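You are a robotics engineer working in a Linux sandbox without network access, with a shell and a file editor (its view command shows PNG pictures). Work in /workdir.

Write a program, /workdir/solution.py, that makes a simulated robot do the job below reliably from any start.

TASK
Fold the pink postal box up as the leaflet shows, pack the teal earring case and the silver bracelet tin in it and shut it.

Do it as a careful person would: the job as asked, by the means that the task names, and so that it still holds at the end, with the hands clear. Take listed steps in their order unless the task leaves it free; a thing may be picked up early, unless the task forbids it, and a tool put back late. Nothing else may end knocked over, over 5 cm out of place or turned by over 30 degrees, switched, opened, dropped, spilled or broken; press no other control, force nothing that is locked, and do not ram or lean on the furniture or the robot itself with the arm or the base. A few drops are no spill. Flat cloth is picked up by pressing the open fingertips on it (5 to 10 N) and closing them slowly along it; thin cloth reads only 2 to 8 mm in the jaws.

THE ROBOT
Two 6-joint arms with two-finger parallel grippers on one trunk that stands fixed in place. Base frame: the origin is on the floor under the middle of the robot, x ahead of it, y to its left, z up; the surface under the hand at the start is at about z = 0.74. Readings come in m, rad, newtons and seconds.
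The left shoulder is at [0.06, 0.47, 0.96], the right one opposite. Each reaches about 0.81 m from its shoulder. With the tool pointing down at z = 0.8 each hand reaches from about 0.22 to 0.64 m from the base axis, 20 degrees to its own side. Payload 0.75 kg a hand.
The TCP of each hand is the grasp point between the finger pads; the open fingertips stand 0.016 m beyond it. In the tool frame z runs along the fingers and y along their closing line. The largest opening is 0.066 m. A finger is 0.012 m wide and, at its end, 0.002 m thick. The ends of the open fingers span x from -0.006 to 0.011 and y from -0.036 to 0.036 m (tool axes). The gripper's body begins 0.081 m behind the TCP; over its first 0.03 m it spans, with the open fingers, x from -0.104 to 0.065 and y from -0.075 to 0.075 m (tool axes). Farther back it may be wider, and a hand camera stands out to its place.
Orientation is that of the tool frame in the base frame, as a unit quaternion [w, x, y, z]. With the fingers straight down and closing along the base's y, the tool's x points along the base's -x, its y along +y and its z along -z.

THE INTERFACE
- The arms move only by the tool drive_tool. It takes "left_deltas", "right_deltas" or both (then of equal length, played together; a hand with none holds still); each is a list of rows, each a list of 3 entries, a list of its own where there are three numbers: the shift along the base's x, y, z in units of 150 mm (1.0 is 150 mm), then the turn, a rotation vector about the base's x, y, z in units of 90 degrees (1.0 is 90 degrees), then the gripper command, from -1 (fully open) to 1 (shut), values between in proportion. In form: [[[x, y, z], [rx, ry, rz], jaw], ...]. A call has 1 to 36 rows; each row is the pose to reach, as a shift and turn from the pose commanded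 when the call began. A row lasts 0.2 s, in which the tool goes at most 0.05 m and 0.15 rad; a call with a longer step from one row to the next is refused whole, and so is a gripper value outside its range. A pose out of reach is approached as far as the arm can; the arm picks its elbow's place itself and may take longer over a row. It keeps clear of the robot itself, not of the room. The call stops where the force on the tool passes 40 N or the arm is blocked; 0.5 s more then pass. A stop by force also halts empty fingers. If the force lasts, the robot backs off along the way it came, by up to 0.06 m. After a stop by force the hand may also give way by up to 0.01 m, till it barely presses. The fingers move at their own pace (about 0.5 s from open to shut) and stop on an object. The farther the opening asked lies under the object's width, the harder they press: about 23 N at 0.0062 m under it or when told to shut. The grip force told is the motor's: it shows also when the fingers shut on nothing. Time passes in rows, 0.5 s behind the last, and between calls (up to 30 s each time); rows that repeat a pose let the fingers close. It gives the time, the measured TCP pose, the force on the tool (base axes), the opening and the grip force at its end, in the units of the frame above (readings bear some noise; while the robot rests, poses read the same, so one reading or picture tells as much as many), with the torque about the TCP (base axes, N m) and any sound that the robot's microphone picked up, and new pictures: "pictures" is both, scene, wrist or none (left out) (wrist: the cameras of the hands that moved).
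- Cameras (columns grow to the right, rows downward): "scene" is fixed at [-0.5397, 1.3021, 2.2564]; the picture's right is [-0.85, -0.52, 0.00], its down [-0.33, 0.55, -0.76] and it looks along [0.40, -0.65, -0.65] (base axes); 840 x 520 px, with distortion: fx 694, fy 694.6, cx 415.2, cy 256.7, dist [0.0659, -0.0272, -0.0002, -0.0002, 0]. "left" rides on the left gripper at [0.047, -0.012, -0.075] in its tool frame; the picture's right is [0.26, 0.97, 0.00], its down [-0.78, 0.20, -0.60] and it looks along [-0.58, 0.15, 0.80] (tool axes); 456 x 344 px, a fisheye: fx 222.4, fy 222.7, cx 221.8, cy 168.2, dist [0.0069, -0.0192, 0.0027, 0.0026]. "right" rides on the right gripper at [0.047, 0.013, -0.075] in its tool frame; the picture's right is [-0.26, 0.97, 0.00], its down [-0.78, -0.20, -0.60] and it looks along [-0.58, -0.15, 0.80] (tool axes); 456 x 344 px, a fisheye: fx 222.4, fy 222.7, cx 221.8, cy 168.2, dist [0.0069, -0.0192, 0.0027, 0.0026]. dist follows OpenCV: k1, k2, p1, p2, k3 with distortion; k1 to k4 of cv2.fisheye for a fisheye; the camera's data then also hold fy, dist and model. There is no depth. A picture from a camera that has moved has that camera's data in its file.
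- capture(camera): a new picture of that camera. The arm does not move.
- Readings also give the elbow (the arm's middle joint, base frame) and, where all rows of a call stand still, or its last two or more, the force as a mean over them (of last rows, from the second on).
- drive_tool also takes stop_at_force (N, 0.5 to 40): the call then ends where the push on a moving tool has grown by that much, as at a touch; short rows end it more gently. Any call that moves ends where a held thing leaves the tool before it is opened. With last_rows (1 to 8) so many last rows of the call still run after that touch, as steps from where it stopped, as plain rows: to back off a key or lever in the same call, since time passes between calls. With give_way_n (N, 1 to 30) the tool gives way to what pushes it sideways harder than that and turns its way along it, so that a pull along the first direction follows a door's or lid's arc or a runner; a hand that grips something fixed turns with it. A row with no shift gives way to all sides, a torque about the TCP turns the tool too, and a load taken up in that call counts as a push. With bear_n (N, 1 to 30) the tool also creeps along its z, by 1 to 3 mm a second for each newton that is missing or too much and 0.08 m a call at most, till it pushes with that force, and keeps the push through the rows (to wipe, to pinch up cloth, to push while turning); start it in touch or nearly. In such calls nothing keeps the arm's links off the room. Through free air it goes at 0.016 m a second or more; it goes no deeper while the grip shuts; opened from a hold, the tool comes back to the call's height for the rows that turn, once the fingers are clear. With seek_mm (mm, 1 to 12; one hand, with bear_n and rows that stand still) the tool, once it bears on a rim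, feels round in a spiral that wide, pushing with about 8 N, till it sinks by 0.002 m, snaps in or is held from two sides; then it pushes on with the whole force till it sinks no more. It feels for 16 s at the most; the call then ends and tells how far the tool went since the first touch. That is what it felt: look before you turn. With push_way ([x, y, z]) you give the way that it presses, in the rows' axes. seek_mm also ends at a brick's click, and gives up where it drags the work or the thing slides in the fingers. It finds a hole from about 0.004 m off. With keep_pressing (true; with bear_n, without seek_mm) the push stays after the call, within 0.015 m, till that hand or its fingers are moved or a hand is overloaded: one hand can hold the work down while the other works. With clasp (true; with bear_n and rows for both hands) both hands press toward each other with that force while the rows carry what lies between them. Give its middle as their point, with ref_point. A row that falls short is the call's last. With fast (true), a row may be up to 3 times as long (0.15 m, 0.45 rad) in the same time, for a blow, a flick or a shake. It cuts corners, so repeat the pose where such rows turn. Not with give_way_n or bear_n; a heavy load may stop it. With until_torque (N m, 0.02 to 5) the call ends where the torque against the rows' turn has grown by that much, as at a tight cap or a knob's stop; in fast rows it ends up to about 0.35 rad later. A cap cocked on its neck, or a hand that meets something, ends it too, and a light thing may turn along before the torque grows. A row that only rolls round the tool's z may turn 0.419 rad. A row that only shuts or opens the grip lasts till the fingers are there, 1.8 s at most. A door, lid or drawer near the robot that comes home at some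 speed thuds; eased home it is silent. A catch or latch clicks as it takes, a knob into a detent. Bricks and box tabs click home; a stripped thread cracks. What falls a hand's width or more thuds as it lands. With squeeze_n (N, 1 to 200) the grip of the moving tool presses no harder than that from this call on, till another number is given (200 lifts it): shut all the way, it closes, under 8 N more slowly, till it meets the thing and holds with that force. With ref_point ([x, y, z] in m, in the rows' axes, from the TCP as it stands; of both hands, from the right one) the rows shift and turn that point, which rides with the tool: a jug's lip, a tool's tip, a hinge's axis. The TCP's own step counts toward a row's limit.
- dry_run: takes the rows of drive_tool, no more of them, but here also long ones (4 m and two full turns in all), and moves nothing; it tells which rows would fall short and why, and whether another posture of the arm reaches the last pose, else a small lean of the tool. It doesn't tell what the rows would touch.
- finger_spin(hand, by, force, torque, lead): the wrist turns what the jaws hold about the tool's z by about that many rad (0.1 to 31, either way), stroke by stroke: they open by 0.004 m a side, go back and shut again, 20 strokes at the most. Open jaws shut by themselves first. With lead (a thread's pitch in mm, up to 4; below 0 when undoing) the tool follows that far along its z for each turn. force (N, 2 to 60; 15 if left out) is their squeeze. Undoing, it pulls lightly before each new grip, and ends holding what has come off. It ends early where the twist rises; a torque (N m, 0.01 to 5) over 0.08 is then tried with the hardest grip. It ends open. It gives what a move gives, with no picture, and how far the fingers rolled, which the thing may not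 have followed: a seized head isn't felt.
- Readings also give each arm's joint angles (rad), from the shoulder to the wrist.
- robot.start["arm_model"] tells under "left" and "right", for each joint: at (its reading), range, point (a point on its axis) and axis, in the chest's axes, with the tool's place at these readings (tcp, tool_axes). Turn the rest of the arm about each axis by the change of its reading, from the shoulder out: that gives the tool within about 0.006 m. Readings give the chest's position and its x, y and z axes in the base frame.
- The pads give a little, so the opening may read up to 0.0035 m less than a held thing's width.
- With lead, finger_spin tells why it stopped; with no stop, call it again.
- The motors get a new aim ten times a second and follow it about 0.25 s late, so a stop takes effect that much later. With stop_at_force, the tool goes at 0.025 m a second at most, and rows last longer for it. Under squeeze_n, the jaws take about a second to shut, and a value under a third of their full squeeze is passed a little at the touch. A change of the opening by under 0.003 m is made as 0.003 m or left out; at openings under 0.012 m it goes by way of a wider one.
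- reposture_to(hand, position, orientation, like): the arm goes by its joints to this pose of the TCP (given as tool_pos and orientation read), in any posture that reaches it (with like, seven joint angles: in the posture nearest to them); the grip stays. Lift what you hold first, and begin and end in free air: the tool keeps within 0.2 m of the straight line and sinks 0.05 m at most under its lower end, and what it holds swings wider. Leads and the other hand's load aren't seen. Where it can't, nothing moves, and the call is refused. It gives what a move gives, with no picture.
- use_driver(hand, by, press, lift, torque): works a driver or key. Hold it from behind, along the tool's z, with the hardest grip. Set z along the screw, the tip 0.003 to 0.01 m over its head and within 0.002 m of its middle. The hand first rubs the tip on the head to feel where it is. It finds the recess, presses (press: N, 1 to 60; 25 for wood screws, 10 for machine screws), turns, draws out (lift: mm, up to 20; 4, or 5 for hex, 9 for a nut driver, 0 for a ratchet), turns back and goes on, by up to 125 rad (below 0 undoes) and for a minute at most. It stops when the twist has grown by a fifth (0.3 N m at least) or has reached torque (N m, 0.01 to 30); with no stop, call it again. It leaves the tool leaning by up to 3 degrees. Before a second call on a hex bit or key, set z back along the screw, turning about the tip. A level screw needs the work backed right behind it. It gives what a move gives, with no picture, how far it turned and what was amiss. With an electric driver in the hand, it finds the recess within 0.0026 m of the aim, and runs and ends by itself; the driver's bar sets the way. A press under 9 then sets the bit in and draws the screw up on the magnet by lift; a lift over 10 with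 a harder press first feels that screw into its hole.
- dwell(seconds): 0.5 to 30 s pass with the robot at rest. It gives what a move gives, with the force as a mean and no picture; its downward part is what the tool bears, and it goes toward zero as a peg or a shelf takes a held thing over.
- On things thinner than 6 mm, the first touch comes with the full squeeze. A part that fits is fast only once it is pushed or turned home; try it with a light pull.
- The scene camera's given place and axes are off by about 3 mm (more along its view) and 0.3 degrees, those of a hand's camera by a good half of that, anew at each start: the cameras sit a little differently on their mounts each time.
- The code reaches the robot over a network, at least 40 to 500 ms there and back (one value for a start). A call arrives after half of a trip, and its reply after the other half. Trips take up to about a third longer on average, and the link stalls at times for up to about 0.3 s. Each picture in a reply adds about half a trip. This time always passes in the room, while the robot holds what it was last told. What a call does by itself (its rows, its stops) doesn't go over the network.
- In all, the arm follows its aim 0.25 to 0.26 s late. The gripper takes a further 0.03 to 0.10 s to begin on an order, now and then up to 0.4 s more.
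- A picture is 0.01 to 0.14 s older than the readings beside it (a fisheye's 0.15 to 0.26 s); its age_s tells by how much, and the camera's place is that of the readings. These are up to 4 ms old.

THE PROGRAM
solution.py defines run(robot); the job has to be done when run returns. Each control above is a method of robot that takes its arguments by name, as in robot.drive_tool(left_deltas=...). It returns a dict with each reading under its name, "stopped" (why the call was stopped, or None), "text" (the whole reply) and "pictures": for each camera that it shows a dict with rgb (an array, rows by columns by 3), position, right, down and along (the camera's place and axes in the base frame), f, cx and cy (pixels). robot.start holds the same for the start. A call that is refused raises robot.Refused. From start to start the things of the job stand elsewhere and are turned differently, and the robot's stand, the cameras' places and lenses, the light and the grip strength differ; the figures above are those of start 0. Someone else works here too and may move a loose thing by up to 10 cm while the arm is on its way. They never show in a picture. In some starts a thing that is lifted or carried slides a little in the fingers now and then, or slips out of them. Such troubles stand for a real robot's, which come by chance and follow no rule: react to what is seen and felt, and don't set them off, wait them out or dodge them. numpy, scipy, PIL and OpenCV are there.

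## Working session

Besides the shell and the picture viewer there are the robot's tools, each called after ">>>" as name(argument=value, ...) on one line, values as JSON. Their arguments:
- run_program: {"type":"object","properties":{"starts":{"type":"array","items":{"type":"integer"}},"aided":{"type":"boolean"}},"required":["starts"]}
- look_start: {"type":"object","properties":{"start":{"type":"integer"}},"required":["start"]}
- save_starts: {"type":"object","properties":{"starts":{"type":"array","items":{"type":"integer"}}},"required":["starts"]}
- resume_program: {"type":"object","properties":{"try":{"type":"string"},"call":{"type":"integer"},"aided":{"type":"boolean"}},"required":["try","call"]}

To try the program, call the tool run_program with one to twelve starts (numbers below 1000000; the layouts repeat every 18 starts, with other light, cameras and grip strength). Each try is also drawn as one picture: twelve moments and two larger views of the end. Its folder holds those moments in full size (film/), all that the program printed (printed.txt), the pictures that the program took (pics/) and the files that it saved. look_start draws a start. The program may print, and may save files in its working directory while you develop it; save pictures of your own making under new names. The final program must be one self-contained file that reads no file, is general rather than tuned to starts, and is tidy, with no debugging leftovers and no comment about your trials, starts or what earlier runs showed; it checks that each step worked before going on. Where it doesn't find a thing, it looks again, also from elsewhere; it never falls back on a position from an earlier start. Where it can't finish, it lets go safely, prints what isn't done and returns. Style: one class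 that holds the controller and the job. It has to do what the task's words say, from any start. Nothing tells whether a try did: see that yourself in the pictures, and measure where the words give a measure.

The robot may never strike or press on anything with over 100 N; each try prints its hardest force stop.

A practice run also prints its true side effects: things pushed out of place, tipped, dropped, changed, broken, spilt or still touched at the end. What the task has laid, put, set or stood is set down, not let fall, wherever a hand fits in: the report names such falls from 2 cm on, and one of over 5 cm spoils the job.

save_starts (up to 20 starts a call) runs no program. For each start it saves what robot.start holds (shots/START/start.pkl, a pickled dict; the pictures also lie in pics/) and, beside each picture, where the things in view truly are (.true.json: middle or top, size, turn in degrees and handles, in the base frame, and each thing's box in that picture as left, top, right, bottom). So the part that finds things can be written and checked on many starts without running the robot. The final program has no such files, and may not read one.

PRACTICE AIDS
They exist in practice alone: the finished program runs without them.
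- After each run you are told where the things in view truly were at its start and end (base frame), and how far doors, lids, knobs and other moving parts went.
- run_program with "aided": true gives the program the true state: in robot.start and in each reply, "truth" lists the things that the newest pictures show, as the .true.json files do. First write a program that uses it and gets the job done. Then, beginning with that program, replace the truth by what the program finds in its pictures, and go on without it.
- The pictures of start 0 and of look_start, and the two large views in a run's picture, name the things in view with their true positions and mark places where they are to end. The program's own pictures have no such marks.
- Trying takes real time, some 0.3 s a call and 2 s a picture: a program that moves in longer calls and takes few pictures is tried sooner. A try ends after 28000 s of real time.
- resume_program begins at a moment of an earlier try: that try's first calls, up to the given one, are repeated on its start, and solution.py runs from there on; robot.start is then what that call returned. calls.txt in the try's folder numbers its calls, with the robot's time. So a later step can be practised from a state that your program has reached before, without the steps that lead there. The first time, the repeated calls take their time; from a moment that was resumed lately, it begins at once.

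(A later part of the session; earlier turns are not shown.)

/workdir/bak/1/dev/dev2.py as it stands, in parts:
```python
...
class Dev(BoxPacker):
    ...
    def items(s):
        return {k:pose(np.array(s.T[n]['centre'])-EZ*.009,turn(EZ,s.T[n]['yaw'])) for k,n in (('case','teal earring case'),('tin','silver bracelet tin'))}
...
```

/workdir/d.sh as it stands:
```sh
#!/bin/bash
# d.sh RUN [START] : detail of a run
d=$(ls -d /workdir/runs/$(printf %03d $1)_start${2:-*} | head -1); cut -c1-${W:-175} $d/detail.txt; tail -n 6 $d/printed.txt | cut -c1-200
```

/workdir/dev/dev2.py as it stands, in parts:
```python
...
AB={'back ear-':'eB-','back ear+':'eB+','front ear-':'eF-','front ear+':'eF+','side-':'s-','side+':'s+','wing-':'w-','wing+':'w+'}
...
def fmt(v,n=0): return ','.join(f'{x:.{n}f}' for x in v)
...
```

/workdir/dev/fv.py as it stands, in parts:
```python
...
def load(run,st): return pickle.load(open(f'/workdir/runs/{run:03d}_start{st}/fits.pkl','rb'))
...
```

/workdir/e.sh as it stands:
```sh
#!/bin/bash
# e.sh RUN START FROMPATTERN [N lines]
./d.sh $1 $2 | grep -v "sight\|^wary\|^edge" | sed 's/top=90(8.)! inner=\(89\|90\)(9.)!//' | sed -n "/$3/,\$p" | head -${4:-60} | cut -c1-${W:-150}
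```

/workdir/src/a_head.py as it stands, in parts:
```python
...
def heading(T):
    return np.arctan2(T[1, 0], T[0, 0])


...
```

View /workdir/runs/102_start56/film.png

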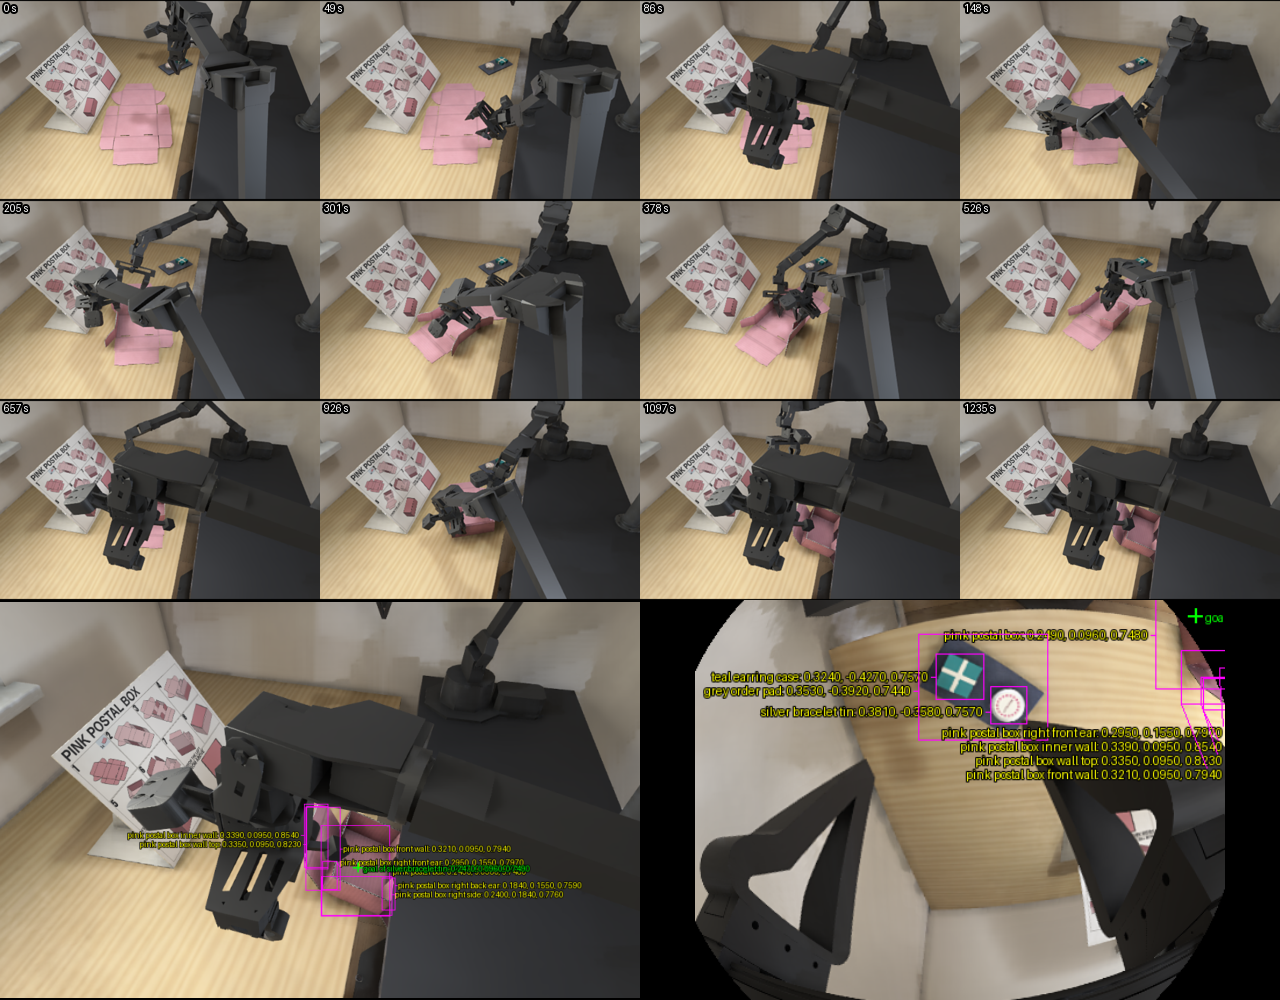

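```bash
cd /workdir; cat dev/fo.py; python3 dev/fo.py 102 56 l 256-326 | cut -c1-170; ls runs/102_start56 runs/102_start56/pics | head -30; sed -n 80,140p dev/dev2.py
```

```text
import sys; sys.path.insert(0,'/workdir/dev')
from dev2 import *
run,start,h=int(sys.argv[1]),sys.argv[2],sys.argv[3]; h={'l':'left','r':'right'}[h]
log,_=pickle.load(open(f'/workdir/runs/{run:03d}_start{start}/log.pkl','rb'))
for rng in sys.argv[4:]:
    a,b=map(int,rng.split('-'))
    for name,_,r,e in log[1:]:
        if a<=e['n']<=b and name!='capture' and 'left_tool_pos' in r:
            B=e['box']; T=inv(B)@e['tool'][h]; C=inv(B)@e['cmd'][h]
            print(e['n'],name[:3],'tip',fmt(apply(T,EZ*TIP)*1e3),'z',fmt(T[:3,2],1),'w',round(r[h+'_grip_width']*1e3),'F',fmt(B[:3,:3].T@r[h+'_contact_force']),'Fo',fmt(B[:3,:3].T@r[OTHER[h]+'_contact_force']),'STOP'*bool(r['stopped']))
256 dri tip 82,-48,110 z -0.3,0.2,-0.9 w 66 F -0,2,-0 Fo -8,-4,21 
257 dri tip -32,-192,76 z 0.3,0.6,-0.8 w 0 F 2,0,1 Fo -7,-3,22 
258 dri tip -30,-196,4 z 0.3,0.6,-0.8 w 0 F 1,-1,-3 Fo -6,-3,23 
259 dri tip -30,-191,9 z 0.3,0.6,-0.7 w 0 F 0,1,1 Fo -6,-3,22 
260 dri tip -27,-196,3 z 0.3,0.6,-0.8 w 0 F -0,-0,-3 Fo -5,-3,23 
261 dri tip -29,-179,4 z 0.3,0.6,-0.8 w 0 F 5,-11,5 Fo -4,-2,21 
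262 dri tip -30,-170,20 z 0.3,0.6,-0.7 w 0 F 2,-8,-1 Fo -4,-2,22 
263 dri tip -30,-157,38 z 0.3,0.7,-0.7 w 0 F -3,1,-4 Fo -5,-2,23 
264 dri tip -30,-144,54 z 0.3,0.6,-0.7 w 5 F -1,-2,-6 Fo -4,-2,23 
265 dri tip -29,-134,64 z 0.3,0.6,-0.7 w 18 F 2,-3,-5 Fo -3,-3,23 
266 dri tip -29,-119,73 z 0.3,0.7,-0.7 w 30 F 1,-4,-3 Fo -4,-2,21 
267 dri tip -30,-103,73 z 0.3,0.6,-0.7 w 44 F 4,-7,3 Fo -4,-2,22 
268 dri tip -29,-84,72 z 0.3,0.6,-0.7 w 47 F 4,-7,3 Fo -3,-2,22 
269 dri tip -29,-63,70 z 0.3,0.6,-0.7 w 47 F 4,-6,4 Fo -3,-1,22 
270 dri tip -29,-58,68 z 0.3,0.6,-0.7 w 47 F 3,-7,3 Fo -3,-2,22 
271 dri tip -29,-45,62 z 0.3,0.5,-0.8 w 50 F 3,-10,4 Fo -3,-2,23 
272 dri tip -29,-46,65 z 0.3,0.5,-0.8 w 39 F -2,4,-0 Fo -3,-2,22 
273 dri tip -29,-51,67 z 0.3,0.6,-0.7 w 27 F -4,5,3 Fo -1,-1,22 
274 dri tip -29,-50,56 z 0.3,0.6,-0.8 w 27 F 1,-2,11 Fo -3,-2,23 
275 dri tip -29,-50,50 z 0.3,0.5,-0.8 w 26 F 3,-7,17 Fo 0,-0,22 
276 dri tip -29,-47,33 z 0.3,0.3,-0.9 w 28 F 3,-7,5 Fo 1,-0,23 
277 dri tip -29,-47,13 z 0.3,0.0,-0.9 w 28 F 3,-8,6 Fo 1,0,22 
278 dri tip -29,-56,11 z 0.3,-0.0,-0.9 w 9 F -4,4,-8 Fo 1,0,23 
279 dri tip -29,-56,11 z 0.3,-0.0,-0.9 w 9 F 2,-3,-2 Fo -0,-1,23 
280 dri tip -28,-56,12 z 0.3,-0.0,-0.9 w 9 F 1,-3,-1 Fo 1,0,-5 
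281 dri tip -29,-55,12 z 0.3,-0.0,-0.9 w 8 F 0,-2,-2 Fo -1,-3,-1 
282 dri tip -25,-57,12 z 0.3,-0.0,-0.9 w 8 F 1,-2,-2 Fo 8,7,-0 
283 dri tip -25,-57,12 z 0.3,-0.0,-0.9 w 8 F 0,-1,-1 Fo -1,-1,-0 
284 dri tip -25,-56,12 z 0.3,-0.0,-0.9 w 8 F -0,-2,-1 Fo 3,3,-0 
285 dri tip -25,-56,12 z 0.3,-0.0,-0.9 w 9 F 1,-1,-1 Fo -1,-0,7 
286 dri tip -25,-56,12 z 0.3,-0.0,-0.9 w 9 F 0,-2,-2 Fo -1,-1,12 
287 dri tip -26,-52,14 z 0.3,-0.0,-0.9 w 16 F 1,-1,-0 Fo -5,-6,12 
288 dri tip -26,-51,14 z 0.3,-0.0,-0.9 w 15 F 1,-2,-0 Fo -3,-3,13 
289 dri tip -26,-55,14 z 0.3,0.0,-0.9 w 8 F -2,4,-2 Fo -3,-3,13 
290 dri tip -26,-55,14 z 0.3,0.0,-0.9 w 8 F -1,4,-2 Fo -4,-3,17 
291 dri tip -26,-51,15 z 0.3,-0.0,-0.9 w 15 F 3,-7,0 Fo -6,-5,19 
292 dri tip -26,-51,15 z 0.3,-0.0,-0.9 w 15 F 3,-6,1 Fo -5,-5,14 
293 dri tip -26,-51,15 z 0.4,-0.0,-0.9 w 15 F 3,-4,2 Fo -2,-2,21 
294 dri tip -26,-50,16 z 0.4,-0.0,-0.9 w 15 F 2,-5,1 Fo -2,-1,-0 
295 dri tip -26,-50,16 z 0.4,-0.0,-0.9 w 15 F 2,-4,1 Fo -2,-3,-2 
296 dri tip -26,-50,16 z 0.4,-0.0,-0.9 w 15 F 2,-4,0 Fo -10,-10,-2 
297 dri tip -26,-50,16 z 0.3,-0.0,-0.9 w 15 F 3,-3,1 Fo -2,-3,-2 
298 dri tip -26,-50,16 z 0.3,-0.0,-0.9 w 15 F 2,-3,1 Fo 5,5,4 
299 dri tip -26,-50,16 z 0.3,-0.0,-0.9 w 15 F 2,-4,0 Fo -7,-8,8 
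300 dri tip -26,-55,16 z 0.3,0.0,-0.9 w 8 F -2,4,-0 Fo -6,-6,8 
301 dri tip -26,-55,16 z 0.3,0.0,-0.9 w 8 F -1,5,-0 Fo -0,0,12 
302 dri tip -27,-51,15 z 0.3,-0.0,-0.9 w 14 F 1,-1,0 Fo 1,0,11 
303 dri tip -27,-51,15 z 0.3,-0.0,-0.9 w 14 F 0,-1,-0 Fo 1,1,14 
304 dri tip -26,-54,15 z 0.3,0.0,-0.9 w 8 F -4,8,0 Fo 1,1,15 
305 dri tip -26,-54,15 z 0.3,0.0,-0.9 w 8 F -3,7,1 Fo 3,2,12 
306 dri tip -26,-54,15 z 0.3,0.0,-0.9 w 8 F -3,8,1 Fo 1,1,18 
307 dri tip -26,-54,15 z 0.3,0.0,-0.9 w 8 F -3,6,1 Fo -7,-8,-1 
308 dri tip -26,-54,15 z 0.3,0.0,-0.9 w 8 F -3,6,0 Fo 9,9,-0 
309 dri tip -26,-55,15 z 0.3,0.0,-0.9 w 8 F -2,6,0 Fo -0,0,0 
310 dri tip -26,-55,15 z 0.3,0.0,-0.9 w 8 F -2,5,1 Fo 1,1,-2 
311 dri tip -26,-55,15 z 0.3,0.0,-0.9 w 8 F -2,5,-1 Fo 4,4,3 
312 dri tip -26,-55,15 z 0.3,0.0,-0.9 w 8 F -2,6,0 Fo -7,-7,7 
313 dri tip -28,-51,14 z 0.3,-0.0,-0.9 w 16 F -3,5,-1 Fo -6,-7,8 
314 dri tip -28,-51,14 z 0.3,-0.0,-0.9 w 15 F -4,7,-1 Fo -0,-1,11 
315 dri tip -28,-56,14 z 0.3,0.0,-0.9 w 8 F 3,-2,-1 Fo -1,-2,12 
316 dri tip -26,-56,14 z 0.3,0.0,-0.9 w 8 F 3,-4,0 Fo -0,1,13 
317 dri tip -27,-51,15 z 0.3,-0.0,-0.9 w 15 F 1,-2,1 Fo 1,1,14 
318 dri tip -27,-51,15 z 0.3,-0.0,-0.9 w 15 F 1,-2,0 Fo 0,-0,12 
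319 dri tip -27,-51,15 z 0.3,-0.0,-0.9 w 15 F 1,-1,0 Fo -1,-2,20 
320 dri tip -27,-51,15 z 0.3,-0.0,-0.9 w 15 F 0,-1,-0 Fo -7,-8,-1 
321 dri tip -27,-50,15 z 0.3,-0.0,-0.9 w 15 F 0,-0,-0 Fo -4,-5,-0 
322 dri tip -27,-107,128 z 0.3,0.5,-0.8 w 64 F -0,0,-5 Fo -3,-4,-0 
323 dri tip -28,-106,130 z 0.3,0.5,-0.8 w 64 F -1,0,-4 Fo -3,-0,3 
324 dri tip 36,-18,167 z -0.6,-0.0,-0.8 w 64 F -2,3,0 Fo 0,-1,0 
325 dri tip 36,-18,167 z -0.6,-0.0,-0.8 w 64 F -2,2,-1 Fo 4,-0,-1 
runs/102_start56:
calls.txt
detail.txt
film
film.png
fits.pkl
log.pkl
pics
printed.txt
solution.py
states.pkl

runs/102_start56/pics:
000_left.json
000_left.png
000_right.json
000_right.png
000_scene.json
000_scene.png
003_left.json
003_left.png
003_right.json
003_right.png
004_left.json
004_left.png
004_right.json
004_right.png
006_left.json
006_left.png
006_right.json
            ang=' '.join(f'{AB.get(k,k)}={v:.0f}'+(f'({s.tang[k]:.0f})' if k in s.tang else '')+('!' if abs(v-s.tang.get(k,v))>4 else '') for k,v in f.angles.items() if k in s.loose or what=='inspect' and abs(v-s.tang.get(k,v))>2.5)
            s.p(f'  {what} {n} {V[0].hand[0] if what=="look" else ""} sh {f.share:.2f} n {f.count} err {s.perr(B)} {ang}')
            s.fits.append(dict(what=what,n=s.ncall,views=[s.pack_view(v) for v in V],fit=f._asdict(),tpose=s.tpose,tang=dict(s.tang),box=s.box,angles=dict(s.angles),loose=dict(s.loose)))
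        elif what=='locate':
            t=s.T.get({'earring case':'teal earring case','bracelet tin':'silver bracelet tin'}[a[0]])
            s.p(f'  locate {n} {a[0][-4:]} {a[3]:.2f} at {fmt(a[2][:2,3],3)}',f"err {fmt((a[2][:2,3]-t['centre'][:2])*1e3)},{(np.degrees(heading(a[2]))-t['yaw']+45)%90-45:.0f}" if t else '')
            s.fits.append(dict(what=what,n=s.ncall,name=a[0],views=[s.pack_view(a[1])],T=a[2],contrast=a[3],truth=t))
        else: s.p(what,n,*a)
    def recover(s):
        import traceback; s.p('RECOVER',s.ncall,sys.exc_info()[1],[x.name for x in traceback.extract_tb(sys.exc_info()[2])[1:]]); super().recover()
    def show(s,label,h=None,y=0,cam=None):
        if s.quiet is True or s.quiet and label not in s.quiet or s.tpose is None: return
        for c in (cam or h or 'scene').split(): s.call('capture',camera=c)
        b=s.T.get('',{})
        txt=f"    {label:6s}#{s.ncall} box {s.perr(s.box)}"+(f" t{b['tilt']}" if b.get('tilt') else '')+' '+' '.join(f'{AB.get(k,k)}={v:.0f}' for k,v in s.tang.items() if abs(v-s.shown.get(k,0))>.8)
        s.shown.update({k:v for k,v in s.tang.items() if abs(v-s.shown.get(k,0))>.8})
        if h:
            T=inv(s.tpose)@s.tool(h); x=(4.5-5.5*np.tanh(8*T[2,0]))*MM
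            txt+=f" | {h[0]} {fmt(apply(T,[x,y,TIP])*1000,1)} F {fmt(s.box[:3,:3].T@s.now[h+'_contact_force'])} w{s.now[h+'_grip_width']*1000:.0f}"
        s.p(txt)
    def work(s):
        super().work(); s.save(); s.p('END',s.ncall,'t',s.now['t'],'real',round(time.time()-s.t0))
    def go(s,first=0,last=99,tries=5):
        for k,step in enumerate(s.steps()):
            if first<=k<=last: s.stepno=k; s.achieve(*step,tries=tries)
        s.save(); s.p('END',s.ncall,'t',s.now['t'],'real',round(time.time()-s.t0))
def main(robot,f):
    s=Dev(robot)
    try: f(s)
    except Stuck as e:
        import traceback; s.p('STUCK',s.ncall,e,[(x.name,x.lineno) for x in traceback.extract_tb(e.__traceback__)[2:]]); print('STUCK',e)
    finally: s.dump()
_back=Dev.back
def _b(s,*a):
    _back(s,*a); s.blocks.setdefault('pad',(s.pad,np.r_[-.054,-.094,-.02],np.r_[.054,.094,-.005]))
Dev.back=_b
```

```bash
cd /workdir; ls runs/102_start56/pics | grep png | tr '\n' ' '; cat > dev/tg.py <<'EOF'
# tg.py run start a-b names.. : true angles per call
import sys; sys.path.insert(0,'/workdir/dev')
from dev2 import *
run,start=int(sys.argv[1]),sys.argv[2]
log,_=pickle.load(open(f'/workdir/runs/{run:03d}_start{start}/log.pkl','rb'))
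a,b=map(int,sys.argv[3].split('-')); last=None
for name,_,r,e in log[1:]:
    if a<=e['n']<=b:
        cur=' '.join(f'{AB.get(k,k)}={v:.0f}' for k,v in e['tang'].items() if abs(v)>1.5)+(' box '+fmt(e['tpose'][:2,3]*1e3)+f",{np.degrees(heading(e['tpose'])):.0f}" if e['tpose'] is not None else '')
        if cur!=last: print(e['n'],cur)
        last=cur
EOF
python3 dev/tg.py 102 56 220-335; cat dev/sh.py
```

```text
000_left.png 000_right.png 000_scene.png 003_left.png 003_right.png 004_left.png 004_right.png 006_left.png 006_right.png 007_left.png 007_right.png 011_left.png 012_left.png 014_left.png 015_left.png 017_left.png 018_left.png 022_left.png 025_right.png 027_right.png 028_right.png 030_right.png 034_right.png 035_right.png 036_right.png 038_left.png 039_right.png 045_left.png 052_left.png 069_left.png 070_right.png 073_left.png 082_left.png 083_right.png 084_right.png 088_left.png 097_left.png 108_left.png 109_right.png 112_left.png 122_left.png 123_right.png 124_right.png 129_left.png 145_left.png 146_right.png 147_right.png 152_left.png 167_left.png 168_right.png 171_left.png 178_left.png 179_right.png 180_left.png 184_right.png 199_left.png 200_right.png 204_left.png 209_right.png 223_left.png 224_right.png 228_left.png 236_left.png 237_right.png 240_right.png 245_left.png 260_left.png 261_right.png 262_right.png 266_left.png 274_left.png 280_left.png 281_right.png 284_left.png 293_left.png 294_right.png 295_right.png 300_left.png 325_right.png 372_left.png 373_right.png 378_left.png 379_right.png 382_left.png 383_right.png 395_left.png 396_right.png 400_left.png 401_right.png 407_left.png 408_right.png 417_left.png 418_right.png 423_left.png 424_right.png 427_left.png 428_right.png 220 s+=85 eB+=91 eF+=79 s-=92 eF-=88 eB-=89 box 418,15,-167
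225 s+=85 eB+=91 eF+=79 s-=92 eF-=88 eB-=89 box 418,14,-167
226 s+=85 eB+=91 eF+=79 s-=92 eF-=88 eB-=89 box 418,14,-168
229 s+=85 eB+=91 eF+=79 s-=92 eF-=88 eB-=89 box 418,13,-168
230 s+=85 eB+=91 eF+=79 top=21 inner=40 s-=92 eF-=88 eB-=89 box 418,11,-168
231 s+=85 eB+=91 eF+=79 top=5 inner=15 s-=92 eF-=88 eB-=89 box 418,11,-168
236 s+=85 eB+=91 eF+=79 top=5 inner=15 s-=92 eF-=88 eB-=89 box 418,12,-168
237 s+=85 eB+=91 eF+=79 top=5 inner=15 s-=92 eF-=88 eB-=89 box 418,11,-168
240 s+=85 eB+=91 eF+=79 top=5 inner=15 s-=92 eF-=88 eB-=89 box 418,12,-168
241 s+=85 eB+=91 eF+=79 top=5 inner=15 s-=92 eF-=88 eB-=89 box 418,11,-168
245 s+=90 eB+=91 eF+=79 top=5 inner=15 s-=92 eF-=88 eB-=89 box 418,11,-168
246 s+=90 eB+=91 eF+=79 top=5 inner=15 s-=92 eF-=88 eB-=89 box 379,71,-156
247 s+=88 eB+=91 eF+=79 top=5 inner=15 s-=92 eF-=88 eB-=89 box 379,72,-156
252 s+=88 eB+=91 eF+=79 top=5 inner=15 s-=92 eF-=88 eB-=89 box 379,71,-156
256 s+=88 eB+=91 eF+=79 top=5 inner=15 s-=92 eF-=88 eB-=89 box 379,72,-156
262 s+=88 eB+=91 eF+=79 top=11 inner=26 s-=92 eF-=88 eB-=89 box 379,71,-156
263 s+=88 eB+=91 eF+=79 front=5 top=16 inner=31 s-=92 eF-=88 eB-=89 box 380,71,-156
264 s+=88 eB+=91 eF+=79 front=15 top=19 inner=34 s-=92 eF-=88 eB-=89 box 380,71,-156
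265 s+=88 eB+=91 eF+=79 front=25 top=20 inner=36 s-=92 eF-=88 eB-=89 box 380,71,-156
266 s+=86 eB+=91 eF+=81 front=38 top=21 inner=37 s-=92 eF-=88 eB-=89 box 380,71,-156
267 s+=83 eB+=91 eF+=84 front=59 top=17 inner=30 s-=92 eF-=89 eB-=89 box 380,71,-156
268 s+=83 eB+=91 eF+=87 front=75 top=15 inner=27 s-=92 eF-=89 eB-=89 box 380,71,-156
269 s+=83 eB+=91 eF+=89 front=89 top=15 inner=27 s-=92 eF-=90 eB-=89 box 379,71,-156
270 s+=83 eB+=91 eF+=92 front=90 top=19 inner=31 s-=92 eF-=90 eB-=89 box 379,71,-156
271 s+=83 eB+=91 eF+=94 front=91 top=37 inner=38 s-=92 eF-=98 eB-=89 box 380,71,-156
272 s+=83 eB+=91 eF+=93 front=90 top=36 inner=37 s-=92 eF-=92 eB-=89 box 380,71,-156
273 s+=83 eB+=91 eF+=93 front=90 top=33 inner=32 s-=92 eF-=92 eB-=89 box 380,71,-156
274 s+=84 eB+=91 eF+=95 front=90 top=56 inner=40 s-=92 eF-=90 eB-=89 box 380,71,-156
275 s+=84 eB+=91 eF+=94 front=91 top=52 inner=68 s-=91 eF-=101 eB-=89 box 380,71,-156
276 s+=86 eB+=91 eF+=92 front=90 top=56 inner=91 s-=91 eF-=90 eB-=89 box 380,71,-156
277 s+=87 eB+=91 eF+=91 front=90 top=55 inner=104 s-=91 eF-=90 eB-=89 box 380,71,-156
278 s+=88 eB+=91 eF+=90 front=90 top=59 inner=120 s-=91 eF-=90 eB-=89 box 380,71,-156
279 s+=88 eB+=91 eF+=90 front=90 top=60 inner=120 s-=91 eF-=90 eB-=89 box 380,71,-156
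281 s+=88 eB+=91 eF+=90 front=90 top=60 inner=120 s-=91 eF-=90 eB-=89 box 380,70,-156
285 s+=88 eB+=91 eF+=90 front=90 top=60 inner=119 s-=91 eF-=90 eB-=89 box 380,70,-156
286 s+=88 eB+=91 eF+=90 front=90 top=60 inner=119 s-=91 eF-=90 eB-=89 box 380,69,-156
287 s+=88 eB+=91 eF+=90 front=90 top=59 inner=114 s-=91 eF-=90 eB-=89 box 380,68,-156
289 s+=88 eB+=91 eF+=90 front=90 top=62 inner=118 s-=91 eF-=90 eB-=89 box 380,68,-156
291 s+=88 eB+=91 eF+=90 front=90 top=61 inner=111 s-=91 eF-=90 eB-=89 box 379,67,-157
293 s+=88 eB+=91 eF+=90 front=90 top=62 inner=110 s-=91 eF-=90 eB-=89 box 379,67,-157
294 s+=88 eB+=91 eF+=90 front=90 top=60 inner=112 s-=91 eF-=90 eB-=89 box 380,66,-156
297 s+=88 eB+=91 eF+=90 front=90 top=60 inner=113 s-=91 eF-=90 eB-=89 box 380,66,-156
300 s+=88 eB+=91 eF+=90 front=90 top=63 inner=117 s-=91 eF-=90 eB-=89 box 380,67,-155
302 s+=88 eB+=91 eF+=90 front=90 top=63 inner=110 s-=91 eF-=90 eB-=89 box 380,66,-155
303 s+=88 eB+=91 eF+=90 front=90 top=64 inner=110 s-=91 eF-=90 eB-=89 box 380,66,-155
304 s+=89 eB+=91 eF+=90 front=90 top=73 inner=107 s-=91 eF-=90 eB-=89 box 380,67,-155
305 s+=89 eB+=91 eF+=90 front=90 top=74 inner=106 s-=91 eF-=90 eB-=89 box 380,66,-155
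306 s+=89 eB+=91 eF+=90 front=90 top=74 inner=106 s-=91 eF-=90 eB-=89 box 380,67,-155
311 s+=89 eB+=91 eF+=90 front=90 top=74 inner=107 s-=91 eF-=90 eB-=89 box 380,67,-155
312 s+=89 eB+=91 eF+=90 front=90 top=73 inner=107 s-=91 eF-=90 eB-=89 box 380,67,-155
313 s+=89 eB+=91 eF+=90 front=90 top=71 inner=108 s-=91 eF-=90 eB-=89 box 379,66,-155
314 s+=89 eB+=91 eF+=90 front=90 top=70 inner=109 s-=91 eF-=90 eB-=89 box 379,66,-155
315 s+=88 eB+=91 eF+=90 front=90 top=68 inner=112 s-=91 eF-=90 eB-=88 box 379,68,-154
316 s+=88 eB+=91 eF+=90 front=90 top=68 inner=112 s-=91 eF-=90 eB-=88 box 378,68,-154
317 s+=88 eB+=91 eF+=90 front=90 top=63 inner=110 s-=91 eF-=90 eB-=88 box 378,65,-154
318 s+=88 eB+=91 eF+=90 front=90 top=63 inner=110 s-=91 eF-=90 eB-=88 box 378,65,-155
321 s+=88 eB+=91 eF+=90 front=90 top=63 inner=110 s-=91 eF-=90 eB-=88 box 379,65,-155
322 s+=88 eB+=91 eF+=88 back=2 front=45 top=35 inner=64 s-=91 eF-=89 eB-=88 box 360,111,-154
323 s+=88 eB+=91 eF+=88 back=2 front=45 top=35 inner=63 s-=91 eF-=89 eB-=88 box 361,110,-154
324 s+=86 eB+=90 eF+=88 back=-81 front=67 top=16 lid=-4 inner=-48 s-=91 eF-=89 eB-=88 w-=-4 box 256,77,86
325 s+=86 eB+=90 eF+=88 back=-80 front=67 top=16 lid=-4 inner=-48 s-=91 eF-=89 eB-=88 w-=-4 box 256,77,86
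328 s+=86 eB+=90 eF+=88 back=-47 front=42 top=28 lid=-4 inner=-7 s-=91 eF-=89 eB-=89 w-=-4 box 242,96,89
329 s+=86 eB+=90 eF+=88 back=-47 front=42 top=28 lid=-4 inner=-7 s-=91 eF-=89 eB-=89 w-=-4 box 242,95,89
333 s+=86 eB+=90 eF+=88 back=-47 front=42 top=28 inner=-7 s-=91 eF-=89 eB-=89 box 248,96,91
334 s+=86 eB+=90 eF+=88 back=-47 front=42 top=28 inner=-7 s-=91 eF-=89 eB-=89 box 248,95,87
import sys,cv2,numpy as np,util
ims=[]
for f in sys.argv[2:]:
    im=cv2.imread(f)[...,::-1].copy(); im=cv2.resize(im,(456,344)); cv2.putText(im,f.split('/')[-1][:-4],(4,16),0,.55,(255,255,0),1,cv2.LINE_AA); ims.append(im)
util.sheet('viz',ims,cols=int(sys.argv[1]),scale=.8)
```

```bash
cd /workdir; python3 dev/fo.py 102 56 r 281-321 | cut -c1-100; for s in 55 65 69; do echo == $s; grep -n "== locking\|== raising a wing\|click" runs/102_start$s/detail.txt | head -5; done
```

```text
281 dri tip 58,-62,124 z -0.3,-0.1,-0.9 w 0 F -1,-3,-1 Fo 0,-2,-2 
282 dri tip 59,-59,73 z -0.3,-0.1,-0.9 w 0 F 8,7,-0 Fo 1,-2,-2 
283 dri tip 56,-59,73 z -0.4,-0.1,-0.9 w 0 F -1,-1,-0 Fo 0,-1,-1 
284 dri tip 55,-59,74 z -0.4,-0.1,-0.9 w 0 F 3,3,-0 Fo -0,-2,-1 
285 dri tip 56,-60,69 z -0.4,-0.1,-0.9 w 0 F -1,-0,7 Fo 1,-1,-1 
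286 dri tip 56,-60,68 z -0.4,-0.1,-0.9 w 0 F -1,-1,12 Fo 0,-2,-2 
287 dri tip 56,-60,68 z -0.4,-0.1,-0.9 w 0 F -5,-6,12 Fo 1,-1,-0 
288 dri tip 56,-59,68 z -0.4,-0.1,-0.9 w 0 F -3,-3,13 Fo 1,-2,-0 
289 dri tip 57,-59,67 z -0.3,-0.1,-0.9 w 0 F -3,-3,13 Fo -2,4,-2 
290 dri tip 57,-59,67 z -0.3,-0.1,-0.9 w 0 F -4,-3,17 Fo -1,4,-2 
291 dri tip 57,-59,67 z -0.3,-0.1,-0.9 w 0 F -6,-5,19 Fo 3,-7,0 
292 dri tip 57,-59,67 z -0.3,-0.1,-0.9 w 0 F -5,-5,14 Fo 3,-6,1 
293 dri tip 57,-59,67 z -0.3,-0.1,-0.9 w 0 F -2,-2,21 Fo 3,-4,2 
294 dri tip 56,-60,77 z -0.4,-0.1,-0.9 w 0 F -2,-1,-0 Fo 2,-5,1 
295 dri tip 57,-59,72 z -0.4,-0.1,-0.9 w 0 F -2,-3,-2 Fo 2,-4,1 
296 dri tip 57,-56,71 z -0.4,-0.1,-0.9 w 0 F -10,-10,-2 Fo 2,-4,0 
297 dri tip 57,-57,76 z -0.3,-0.1,-0.9 w 0 F -2,-3,-2 Fo 3,-3,1 
298 dri tip 58,-56,69 z -0.3,-0.1,-0.9 w 0 F 5,5,4 Fo 2,-3,1 
299 dri tip 58,-56,69 z -0.3,-0.1,-0.9 w 0 F -7,-8,8 Fo 2,-4,0 
300 dri tip 58,-56,68 z -0.3,-0.1,-0.9 w 0 F -6,-6,8 Fo -2,4,-0 
301 dri tip 58,-56,68 z -0.3,-0.1,-0.9 w 0 F -0,0,12 Fo -1,5,-0 
302 dri tip 59,-56,68 z -0.3,-0.1,-0.9 w 0 F 1,0,11 Fo 1,-1,0 
303 dri tip 59,-56,68 z -0.3,-0.1,-0.9 w 0 F 1,1,14 Fo 0,-1,-0 
304 dri tip 59,-55,67 z -0.3,-0.1,-0.9 w 0 F 1,1,15 Fo -4,8,0 
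305 dri tip 59,-55,67 z -0.3,-0.1,-0.9 w 0 F 3,2,12 Fo -3,7,1 
306 dri tip 59,-55,67 z -0.3,-0.1,-0.9 w 0 F 1,1,18 Fo -3,8,1 
307 dri tip 55,-59,83 z -0.4,-0.1,-0.9 w 0 F -7,-8,-1 Fo -3,6,1 
308 dri tip 55,-61,81 z -0.4,-0.1,-0.9 w 0 F 9,9,-0 Fo -3,6,0 
309 dri tip 57,-61,69 z -0.3,-0.1,-0.9 w 0 F -0,0,0 Fo -2,6,0 
310 dri tip 57,-61,72 z -0.3,-0.1,-0.9 w 0 F 1,1,-2 Fo -2,5,1 
311 dri tip 59,-60,65 z -0.3,-0.1,-0.9 w 0 F 4,4,3 Fo -2,5,-1 
312 dri tip 59,-60,65 z -0.3,-0.1,-0.9 w 0 F -7,-7,7 Fo -2,6,0 
313 dri tip 59,-60,65 z -0.3,-0.1,-0.9 w 0 F -6,-7,8 Fo -3,5,-1 
314 dri tip 59,-59,65 z -0.3,-0.1,-0.9 w 0 F -0,-1,11 Fo -4,7,-1 
315 dri tip 60,-60,65 z -0.3,-0.1,-0.9 w 0 F -1,-2,12 Fo 3,-2,-1 
316 dri tip 61,-59,65 z -0.3,-0.1,-0.9 w 0 F -0,1,13 Fo 3,-4,0 
317 dri tip 62,-58,65 z -0.3,-0.1,-0.9 w 0 F 1,1,14 Fo 1,-2,1 
318 dri tip 62,-59,65 z -0.3,-0.1,-0.9 w 0 F 0,-0,12 Fo 1,-2,0 
319 dri tip 62,-58,64 z -0.3,-0.1,-0.9 w 0 F -1,-2,20 Fo 1,-1,0 
320 dri tip 57,-64,79 z -0.4,-0.1,-0.9 w 0 F -7,-8,-1 Fo 0,-1,-0 
321 dri tip 58,-63,146 z -0.3,-0.1,-0.9 w 0 F -4,-5,-0 Fo 0,-0,-0 
== 55
93:== locking the inner wall #196 t=696 real=371
102:   >> 233 heard: click, click
104:== raising a wing #241 t=799 real=418
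117:== raising a wing #276 t=914 real=489
== 65
101:== locking the inner wall #229 t=722 real=470
114:== locking the inner wall #272 t=820 real=562
122:   >> 307 heard: click, click
124:== raising a wing #315 t=916 real=633
137:== raising a wing #350 t=1011 real=689
== 69
100:== locking the inner wall #233 t=749 real=473
111:   >> 281 heard: click, click
114:== raising a wing #290 t=885 real=582
127:== raising a wing #329 t=1013 real=673
```

```bash
cd /workdir; for x in "55 215-236" "69 258-283" "65 246-308"; do set -- $x; echo == $1; ./e.sh 102 $1 "== locking" 22 | grep "stroke\|plan\|RECOV\|>>" | head -8;  python3 dev/tg.py 102 $1 $2 | sed 's/eB.=[0-9]* //g' | awk '{print}' | cut -c1-100; done
```

```text
== 55
plan left 1.7 at 0.37,0.12,198
  stroke -30,0,-20,1 hold -0,34 z -0.1,-0.6,-0.8
   >> 217 stopped in row 2 (left hand): the held thing left the tool; the commanded pose is now the measured one
   >> 219 stopped (left hand): the held thing left the tool; the commanded pose is now the measured one
  stroke 0 hold 65,-55 z -0.1,-0.6,-0.8
   >> 233 heard: click, click
plan right 0.7 at 0.37,0.12,184
  stroke -20,10,-30,-1 hold 50,141 z 0.2,0.3,-0.9
215 s+=89 eF+=90 front=90 top=38 inner=33 s-=87 eF-=90 box 368,119,-163
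216 s+=89 eF+=90 front=90 top=31 inner=25 s-=87 eF-=90 box 368,119,-163
217 s+=89 eF+=90 front=90 top=70 inner=29 s-=88 eF-=90 box 368,119,-163
218 s+=89 eF+=90 front=90 top=70 inner=28 s-=88 eF-=90 box 368,119,-163
219 s+=89 eF+=90 front=89 top=74 inner=27 s-=88 eF-=90 box 368,119,-163
220 s+=89 eF+=90 front=89 top=74 inner=26 s-=88 eF-=90 box 368,119,-163
221 s+=89 eF+=89 front=87 top=79 inner=26 s-=88 eF-=89 box 368,119,-163
222 s+=89 eF+=89 front=87 top=82 inner=26 s-=88 eF-=89 box 368,118,-163
223 s+=90 eF+=90 front=88 top=97 inner=31 s-=90 eF-=90 box 368,119,-163
224 s+=90 eF+=90 front=89 top=97 inner=42 s-=90 eF-=90 box 368,119,-163
225 s+=90 eF+=90 front=89 top=97 inner=62 s-=90 eF-=90 box 368,119,-163
226 s+=90 eF+=90 front=90 top=70 inner=110 s-=90 eF-=90 box 368,119,-163
228 s+=90 eF+=90 front=90 top=71 inner=109 s-=90 eF-=90 box 368,118,-163
230 s+=90 eF+=90 front=90 top=71 inner=109 s-=90 eF-=90 box 368,119,-163
231 s+=90 eF+=90 front=90 top=72 inner=108 s-=90 eF-=90 box 368,119,-162
232 s+=90 eF+=90 front=90 top=73 inner=107 s-=90 eF-=90 box 369,119,-162
233 s+=90 eF+=90 front=90 top=83 inner=96 s-=90 eF-=90 box 368,117,-163
234 s+=90 eF+=90 front=90 top=83 inner=96 s-=90 eF-=90 box 368,116,-164
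235 s+=90 eF+=90 front=90 top=83 inner=96 s-=90 eF-=90 box 368,115,-164
236 s+=90 eF+=90 front=90 top=83 inner=96 s-=90 eF-=90 box 368,116,-164
== 69
plan left 4.5 at 0.35,0.08,189
  stroke -30,0,-20,1 hold 0,24 z 0.1,-0.7,-0.7
   >> 265 stopped in row 2 (left hand): the held thing left the tool; the commanded pose is now the measured one
  stroke 1 hold 42,-54 z -0.3,-0.2,-0.9
   >> 281 heard: click, click
plan right 1.2 at 0.33,0.14,176
  stroke -20,10,-45,1 hold -9,140 z 0.1,0.4,-0.9
258 front=57 top=34 s+=89 s-=89 eF+=90 eF-=88 inner=12 box 353,74,-173
259 front=74 top=31 s+=89 s-=89 eF+=90 eF-=88 inner=11 box 353,74,-173
260 front=87 top=31 s+=89 s-=89 eF+=90 eF-=89 inner=11 box 353,74,-173
261 front=90 top=34 s+=89 s-=89 eF+=90 eF-=90 inner=11 box 353,74,-173
262 front=90 top=56 s+=89 s-=89 eF+=90 eF-=90 inner=15 box 353,74,-173
263 front=90 top=58 s+=89 s-=89 eF+=90 eF-=90 inner=14 box 353,74,-173
264 front=90 top=51 s+=89 s-=89 eF+=90 eF-=90 inner=11 box 353,74,-173
265 front=90 top=90 s+=89 s-=89 eF+=91 eF-=90 inner=12 box 353,74,-173
266 front=90 top=90 s+=89 s-=89 eF+=90 eF-=90 inner=11 box 353,74,-173
269 front=90 top=99 s+=90 s-=90 eF+=90 eF-=90 inner=22 box 353,74,-173
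270 front=90 top=98 s+=90 s-=90 eF+=90 eF-=90 inner=39 box 353,74,-173
271 front=90 top=98 s+=90 s-=90 eF+=90 eF-=90 inner=60 box 353,74,-173
272 front=90 top=70 s+=90 s-=90 eF+=90 eF-=90 inner=111 box 353,74,-173
273 front=90 top=70 s+=90 s-=90 eF+=90 eF-=90 inner=110 box 353,74,-173
274 front=90 top=70 s+=90 s-=90 eF+=90 eF-=90 inner=110 box 352,73,-173
275 front=90 top=70 s+=90 s-=90 eF+=90 eF-=90 inner=110 box 352,72,-173
279 front=90 top=71 s+=90 s-=90 eF+=90 eF-=90 inner=109 box 353,72,-173
280 front=90 top=72 s+=90 s-=90 eF+=90 eF-=90 inner=108 box 353,72,-173
281 front=90 top=84 s+=90 s-=90 eF+=90 eF-=90 inner=96 box 353,72,-173
== 65
plan right 2.9 at 0.45,-0.03,314
  stroke 15,0,30,-1 hold -20,24 z 0.4,-0.1,-0.9
   >> 261 stopped in row 2 (right hand): the force on the tool passed its limit at 40 N (the readings are from after the stop); the commanded pose is 
RECOVER 261 None []
plan right 5.4 at 0.45,-0.02,317
  stroke 15,0,30,-1 hold 3,28 z 0.4,-0.4,-0.8
   >> 287 stopped in row 2 (right hand): the held thing left the tool; the commanded pose is now the measured one
  stroke 1 hold -56,-59 z 0.2,-0.1,-1.0
246 s+=88 eF+=89 top=8 s-=89 inner=29 eF-=89 box 458,-23,-46
247 s+=88 front=3 eF+=89 top=14 s-=89 inner=37 eF-=89 box 458,-23,-46
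248 s+=88 front=13 eF+=89 top=16 s-=89 inner=40 eF-=89 box 458,-23,-46
249 s+=88 front=24 eF+=89 top=18 s-=89 inner=42 eF-=89 box 458,-23,-46
250 s+=88 front=34 eF+=89 top=19 s-=89 inner=46 eF-=89 box 458,-23,-46
251 s+=88 front=50 eF+=89 top=18 s-=89 inner=43 eF-=89 box 459,-23,-46
252 s+=88 front=66 eF+=89 top=16 s-=89 inner=40 eF-=89 box 458,-23,-46
253 s+=88 front=78 eF+=89 top=16 s-=89 inner=40 eF-=89 box 458,-23,-46
254 s+=88 front=86 eF+=89 top=14 s-=89 inner=36 eF-=89 box 458,-23,-46
255 s+=88 front=90 eF+=90 top=21 s-=89 inner=44 eF-=90 box 458,-23,-46
256 s+=88 front=90 eF+=90 top=19 s-=89 inner=43 eF-=90 box 458,-23,-46
257 s+=88 front=89 eF+=90 top=16 s-=89 inner=38 eF-=90 box 459,-22,-46
258 s+=88 front=90 eF+=90 top=22 s-=89 inner=55 eF-=90 box 459,-22,-46
259 s+=88 front=90 eF+=90 top=22 s-=89 inner=59 eF-=90 box 459,-22,-46
260 s+=88 front=90 eF+=91 top=41 s-=89 inner=38 eF-=91 box 462,-18,-44
261 s+=88 front=90 eF+=93 top=41 s-=89 inner=38 eF-=93 box 464,-17,-43
263 s+=88 front=90 eF+=93 top=40 s-=89 inner=40 eF-=93 box 464,-17,-43
264 s+=88 front=90 eF+=93 top=38 s-=89 inner=41 eF-=92 box 464,-17,-43
265 s+=88 front=51 eF+=90 top=19 s-=89 inner=28 eF-=89 box 464,-17,-43
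266 s+=88 front=50 eF+=90 top=19 s-=89 inner=28 eF-=89 box 460,-15,-43
274 s+=88 front=50 eF+=90 top=19 s-=90 inner=28 eF-=89 box 460,-14,-43
275 s+=88 front=50 eF+=90 top=19 s-=90 inner=28 eF-=89 box 459,-14,-43
276 s+=88 front=50 eF+=90 top=19 s-=92 inner=28 eF-=89 box 458,-13,-43
277 s+=88 front=50 eF+=90 top=19 s-=92 inner=28 eF-=89 box 459,-15,-43
280 s+=88 front=74 eF+=90 top=21 s-=92 inner=29 eF-=89 box 459,-15,-43
281 s+=88 front=78 eF+=90 top=24 s-=92 inner=31 eF-=89 box 459,-14,-43
282 s+=88 front=82 eF+=90 top=26 s-=92 inner=32 eF-=89 box 458,-15,-43
283 s+=88 front=89 eF+=90 top=23 s-=92 inner=31 eF-=90 box 458,-14,-43
284 s+=88 front=90 eF+=90 top=31 s-=92 inner=40 eF-=90 box 458,-14,-43
285 s+=88 front=89 eF+=90 top=31 s-=92 inner=43 eF-=90 box 458,-14,-43
286 s+=88 front=88 eF+=90 top=31 s-=92 inner=40 eF-=90 box 459,-14,-42
287 s+=88 front=89 eF+=90 top=48 s-=92 inner=55 eF-=90 box 459,-14,-42
288 s+=88 front=89 eF+=90 top=47 s-=92 inner=54 eF-=90 box 459,-14,-42
289 s+=88 front=90 eF+=90 top=46 s-=92 inner=53 eF-=90 box 459,-14,-42
291 s+=88 front=90 eF+=90 top=57 s-=92 inner=59 eF-=90 box 459,-14,-42
292 s+=88 front=90 eF+=90 top=64 s-=92 inner=76 eF-=90 box 459,-14,-42
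293 s+=88 front=90 eF+=90 top=66 s-=92 inner=92 eF-=90 box 459,-14,-42
294 s+=88 front=90 eF+=90 top=66 s-=92 inner=114 eF-=90 box 460,-13,-42
296 s+=88 front=90 eF+=90 top=66 s-=91 inner=114 eF-=90 box 459,-12,-42
299 s+=88 front=90 eF+=90 top=66 s-=91 inner=114 eF-=90 box 459,-13,-42
303 s+=88 front=90 eF+=90 top=67 s-=91 inner=107 eF-=90 box 459,-12,-42
304 s+=88 front=90 eF+=90 top=70 s-=91 inner=104 eF-=90 box 459,-11,-42
305 s+=88 front=90 eF+=90 top=72 s-=91 inner=108 eF-=90 box 459,-14,-43
307 s+=89 front=90 eF+=90 top=80 s-=91 inner=99 eF-=90 box 459,-13,-43
308 s+=89 front=90 eF+=90 top=80 s-=91 inner=99 eF-=90 box 460,-10,-41
```

```bash
cd /workdir; ./d.sh 102 54 | grep "^==\|^plan\|^slide\|RECOV\|>>\|pad\|desk" | cut -c1-120; ./d.sh 102 54 | sed -n '/== lifting/,$p' | grep inspect | head -4
```

```text
pad 0.420,-0.345 0.61 leaflet 0.557,-0.084,-87 0.66
pad 0.420,-0.345 0.63 leaflet 0.550,-0.084,-87 0.67
desk #25 [ 0.544 -0.035] 1.0 0.11
== raising a side #25 t=122 real=70
slide #25 left 0.0 by -0.02,0.12,0
plan left 3.9 at 0.33,0.17,158
== raising a side #61 t=227 real=141
slide #61 left 0.0 by 0.04,0.03,-36
plan left 1.4 at 0.36,0.20,124
== turning an ear in #98 t=339 real=211
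slide #98 left 0.0 by -0.00,-0.09,60
slide #108 left 0.0 by 0.06,-0.00,-12
plan left 2.3 at 0.42,0.10,171
== turning an ear in #139 t=461 real=274
plan left 0.6 at 0.42,0.11,171
== turning an ear in #159 t=532 real=313
slide #159 left 0.1 by -0.10,-0.21,-36
plan right 1.7 at 0.32,-0.10,135
== turning an ear in #190 t=630 real=377
slide #190 right 0.0 by 0.02,-0.03,-36
plan right 1.0 at 0.34,-0.13,100
== lifting the inner wall #220 t=731 real=438
slide #220 right 0.0 by -0.02,0.03,-24
slide #230 right 0.0 by -0.04,0.03,-12
slide #240 left 0.0 by -0.04,-0.00,-12
slide #252 left 0.0 by -0.04,-0.00,-24
plan right 19.2 at 0.36,-0.09,93
RECOVER 262 None []
== lifting the inner wall #272 t=904 real=642
slide #272 left 0.0 by -0.06,-0.03,0
slide #284 left 0.0 by -0.04,-0.00,-12
slide #295 left 0.0 by -0.04,-0.00,-12
slide #306 left 0.0 by -0.04,-0.00,-12
plan right 13.0 at 0.35,-0.09,97
RECOVER 317 None []
== lifting the inner wall #328 t=1096 real=852
slide #328 right 0.0 by -0.04,-0.00,-12
slide #339 right 0.0 by -0.04,-0.00,-12
slide #351 right 0.0 by -0.04,-0.00,-12
slide #361 right 0.0 by -0.04,0.03,-12
plan right 15.0 at 0.36,-0.10,93
RECOVER 373 None []
== lifting the inner wall #384 t=1292 real=1024
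slide #384 right 0.0 by -0.06,-0.03,0
slide #397 right 0.0 by -0.04,0.03,0
slide #410 right 0.0 by -0.04,-0.00,0
slide #422 right 0.0 by -0.04,0.03,0
plan right 9.3 at 0.35,-0.12,90
== locking the inner wall #454 t=1579 real=1165
slide #454 right 0.3 by -0.00,0.15,96
plan left 3.3 at 0.35,0.03,186
   >> 483 stopped in row 2 (left hand): the held thing left the tool; the commanded pose is now the measured one
   >> 486 stopped in row 1 (left hand): the held thing left the tool; the commanded pose is now the measured one
   >> 489 stopped in row 1 (left hand): the held thing left the tool; the commanded pose is now the measured one
   >> 505 heard: click, click
== raising a wing #514 t=1721 real=1235
plan right 1.2 at 0.35,0.03,186
== raising a wing #538 t=1792 real=1265
slide #538 left 0.0 by -0.02,0.03,24
plan right 0.7 at 0.33,0.06,209
== raising the flap #574 t=1900 real=1318
plan right 3.6 at 0.33,0.06,211
== raising the back wall #614 t=2005 real=1374
plan right 0.2 at 0.33,0.06,210
== raising the back wall #630 t=2061 real=1399
plan right 1.0 at 0.33,0.06,210
== packing the earring case #645 t=2111 real=1422
plan right 0.4 at 0.33,0.06,209
== packing the bracelet tin #668 t=2185 real=1448
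plan right 0.0 at 0.33,0.06,209
== shutting the lid #693 t=2256 real=1473
plan right 0.6 at 0.33,0.06,210
  inspect #230  sh 0.90 n 371 err -3,2,0,-0.1 
  inspect #240  sh 0.88 n 466 err -2,2,0,0.2 eF-=92(90)
  inspect #252  sh 0.85 n 322 err -1,2,0,0.2 eF+=91(89)
  inspect #262  sh 0.83 n 408 err -2,1,0,0.1 
```

```bash
cd /workdir; python3 dev/tg.py 102 54 185-290 | sed 's/e[BF].=[-0-9]* //g' | cut -c1-100; python3 dev/fo.py 102 54 r 222-228 232-238; python3 dev/fo.py 102 54 l 244-250
```

```text
185 s-=92 s+=90 box 319,-98,135
194 s-=90 s+=90 box 320,-100,135
195 s-=89 s+=90 box 342,-129,100
207 s-=89 s+=90 box 342,-129,100
208 s-=88 s+=90 box 341,-129,99
209 s-=87 s+=90 box 341,-129,99
210 s-=88 s+=90 box 341,-128,99
211 s-=87 s+=90 box 341,-128,99
212 s-=88 s+=90 box 341,-128,99
213 s-=92 s+=90 box 341,-129,99
224 s-=92 s+=90 box 341,-130,99
225 s-=92 s+=88 box 353,-109,91
226 s-=92 s+=88 box 354,-109,91
234 s-=92 s+=90 box 354,-109,91
235 s-=92 s+=88 box 357,-91,94
236 s-=92 s+=88 box 359,-91,94
246 s-=92 s+=89 box 359,-89,94
247 s-=92 s+=88 box 360,-83,95
248 s-=92 s+=88 box 361,-83,95
256 s-=92 s+=89 box 361,-82,95
257 s-=92 s+=87 box 363,-85,93
258 s-=92 s+=87 box 364,-85,93
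278 s-=92 s+=89 box 364,-85,92
279 back=4 s-=92 s+=91 box 358,-90,93
280 s-=92 s+=90 box 353,-95,95
282 s-=92 s+=90 box 353,-96,95
285 s-=92 s+=90 box 353,-95,95
289 s-=92 s+=90 box 352,-96,95
290 s-=92 s+=89 box 353,-90,96
222 dri tip 86,6,88 z 0.0,-0.0,-1.0 w 40 F -2,3,-1 Fo 1,1,-1 
223 dri tip 85,6,28 z -0.0,0.0,-1.0 w 40 F -6,4,-1 Fo -0,3,-1 
224 dri tip 86,5,28 z -0.0,-0.0,-1.0 w 2 F -1,1,-1 Fo 0,2,-1 
225 dri tip 107,-23,29 z -0.0,-0.0,-1.0 w 5 F -4,-1,-0 Fo 1,2,-0 
226 dri tip 86,3,99 z 0.0,-0.0,-1.0 w 40 F -1,-1,-2 Fo -0,1,-0 
227 dri tip -51,-15,138 z 0.0,-0.1,-1.0 w 66 F -2,1,-0 Fo -0,0,-0 
228 dri tip -51,-15,138 z 0.0,-0.1,-1.0 w 66 F -1,-0,-0 Fo 2,5,-1 
232 dri tip 86,5,89 z -0.0,0.0,-1.0 w 40 F -6,5,-2 Fo -1,-1,2 
233 dri tip 86,4,29 z -0.0,-0.0,-1.0 w 40 F -6,3,0 Fo 1,-2,2 
234 dri tip 86,4,29 z -0.0,-0.0,-1.0 w 2 F -6,3,-1 Fo 1,-1,1 
235 dri tip 106,6,32 z -0.0,-0.0,-1.0 w 5 F -10,-1,-1 Fo 0,-1,0 
236 dri tip 91,6,98 z 0.0,-0.0,-1.0 w 40 F 9,-2,-1 Fo -0,0,0 
237 dri tip -58,9,135 z 0.1,-0.1,-1.0 w 66 F 3,-2,-1 Fo 0,-1,0 
238 dri tip -58,9,135 z 0.1,-0.1,-1.0 w 66 F 2,-0,-1 Fo -1,-0,-1 
244 dri tip 84,5,29 z -0.0,0.0,-1.0 w 40 F -2,-1,-1 Fo -2,1,-0 
245 dri tip 86,4,27 z -0.0,0.0,-1.0 w 40 F -4,-3,-0 Fo -1,1,0 
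246 dri tip 87,4,27 z -0.0,-0.0,-1.0 w 2 F -2,0,0 Fo -1,1,-1 
247 dri tip 95,4,30 z -0.0,-0.0,-1.0 w 4 F -10,-9,-2 Fo -1,1,-0 
248 dri tip 88,6,97 z -0.0,-0.0,-1.0 w 40 F -0,-1,-1 Fo 0,0,-1 
249 dri tip 59,8,133 z -0.0,-0.1,-1.0 w 66 F -3,-2,-1 Fo -1,1,-1 
250 dri tip 60,8,133 z -0.0,-0.1,-1.0 w 66 F -4,-3,-0 Fo 2,-2,0 
```

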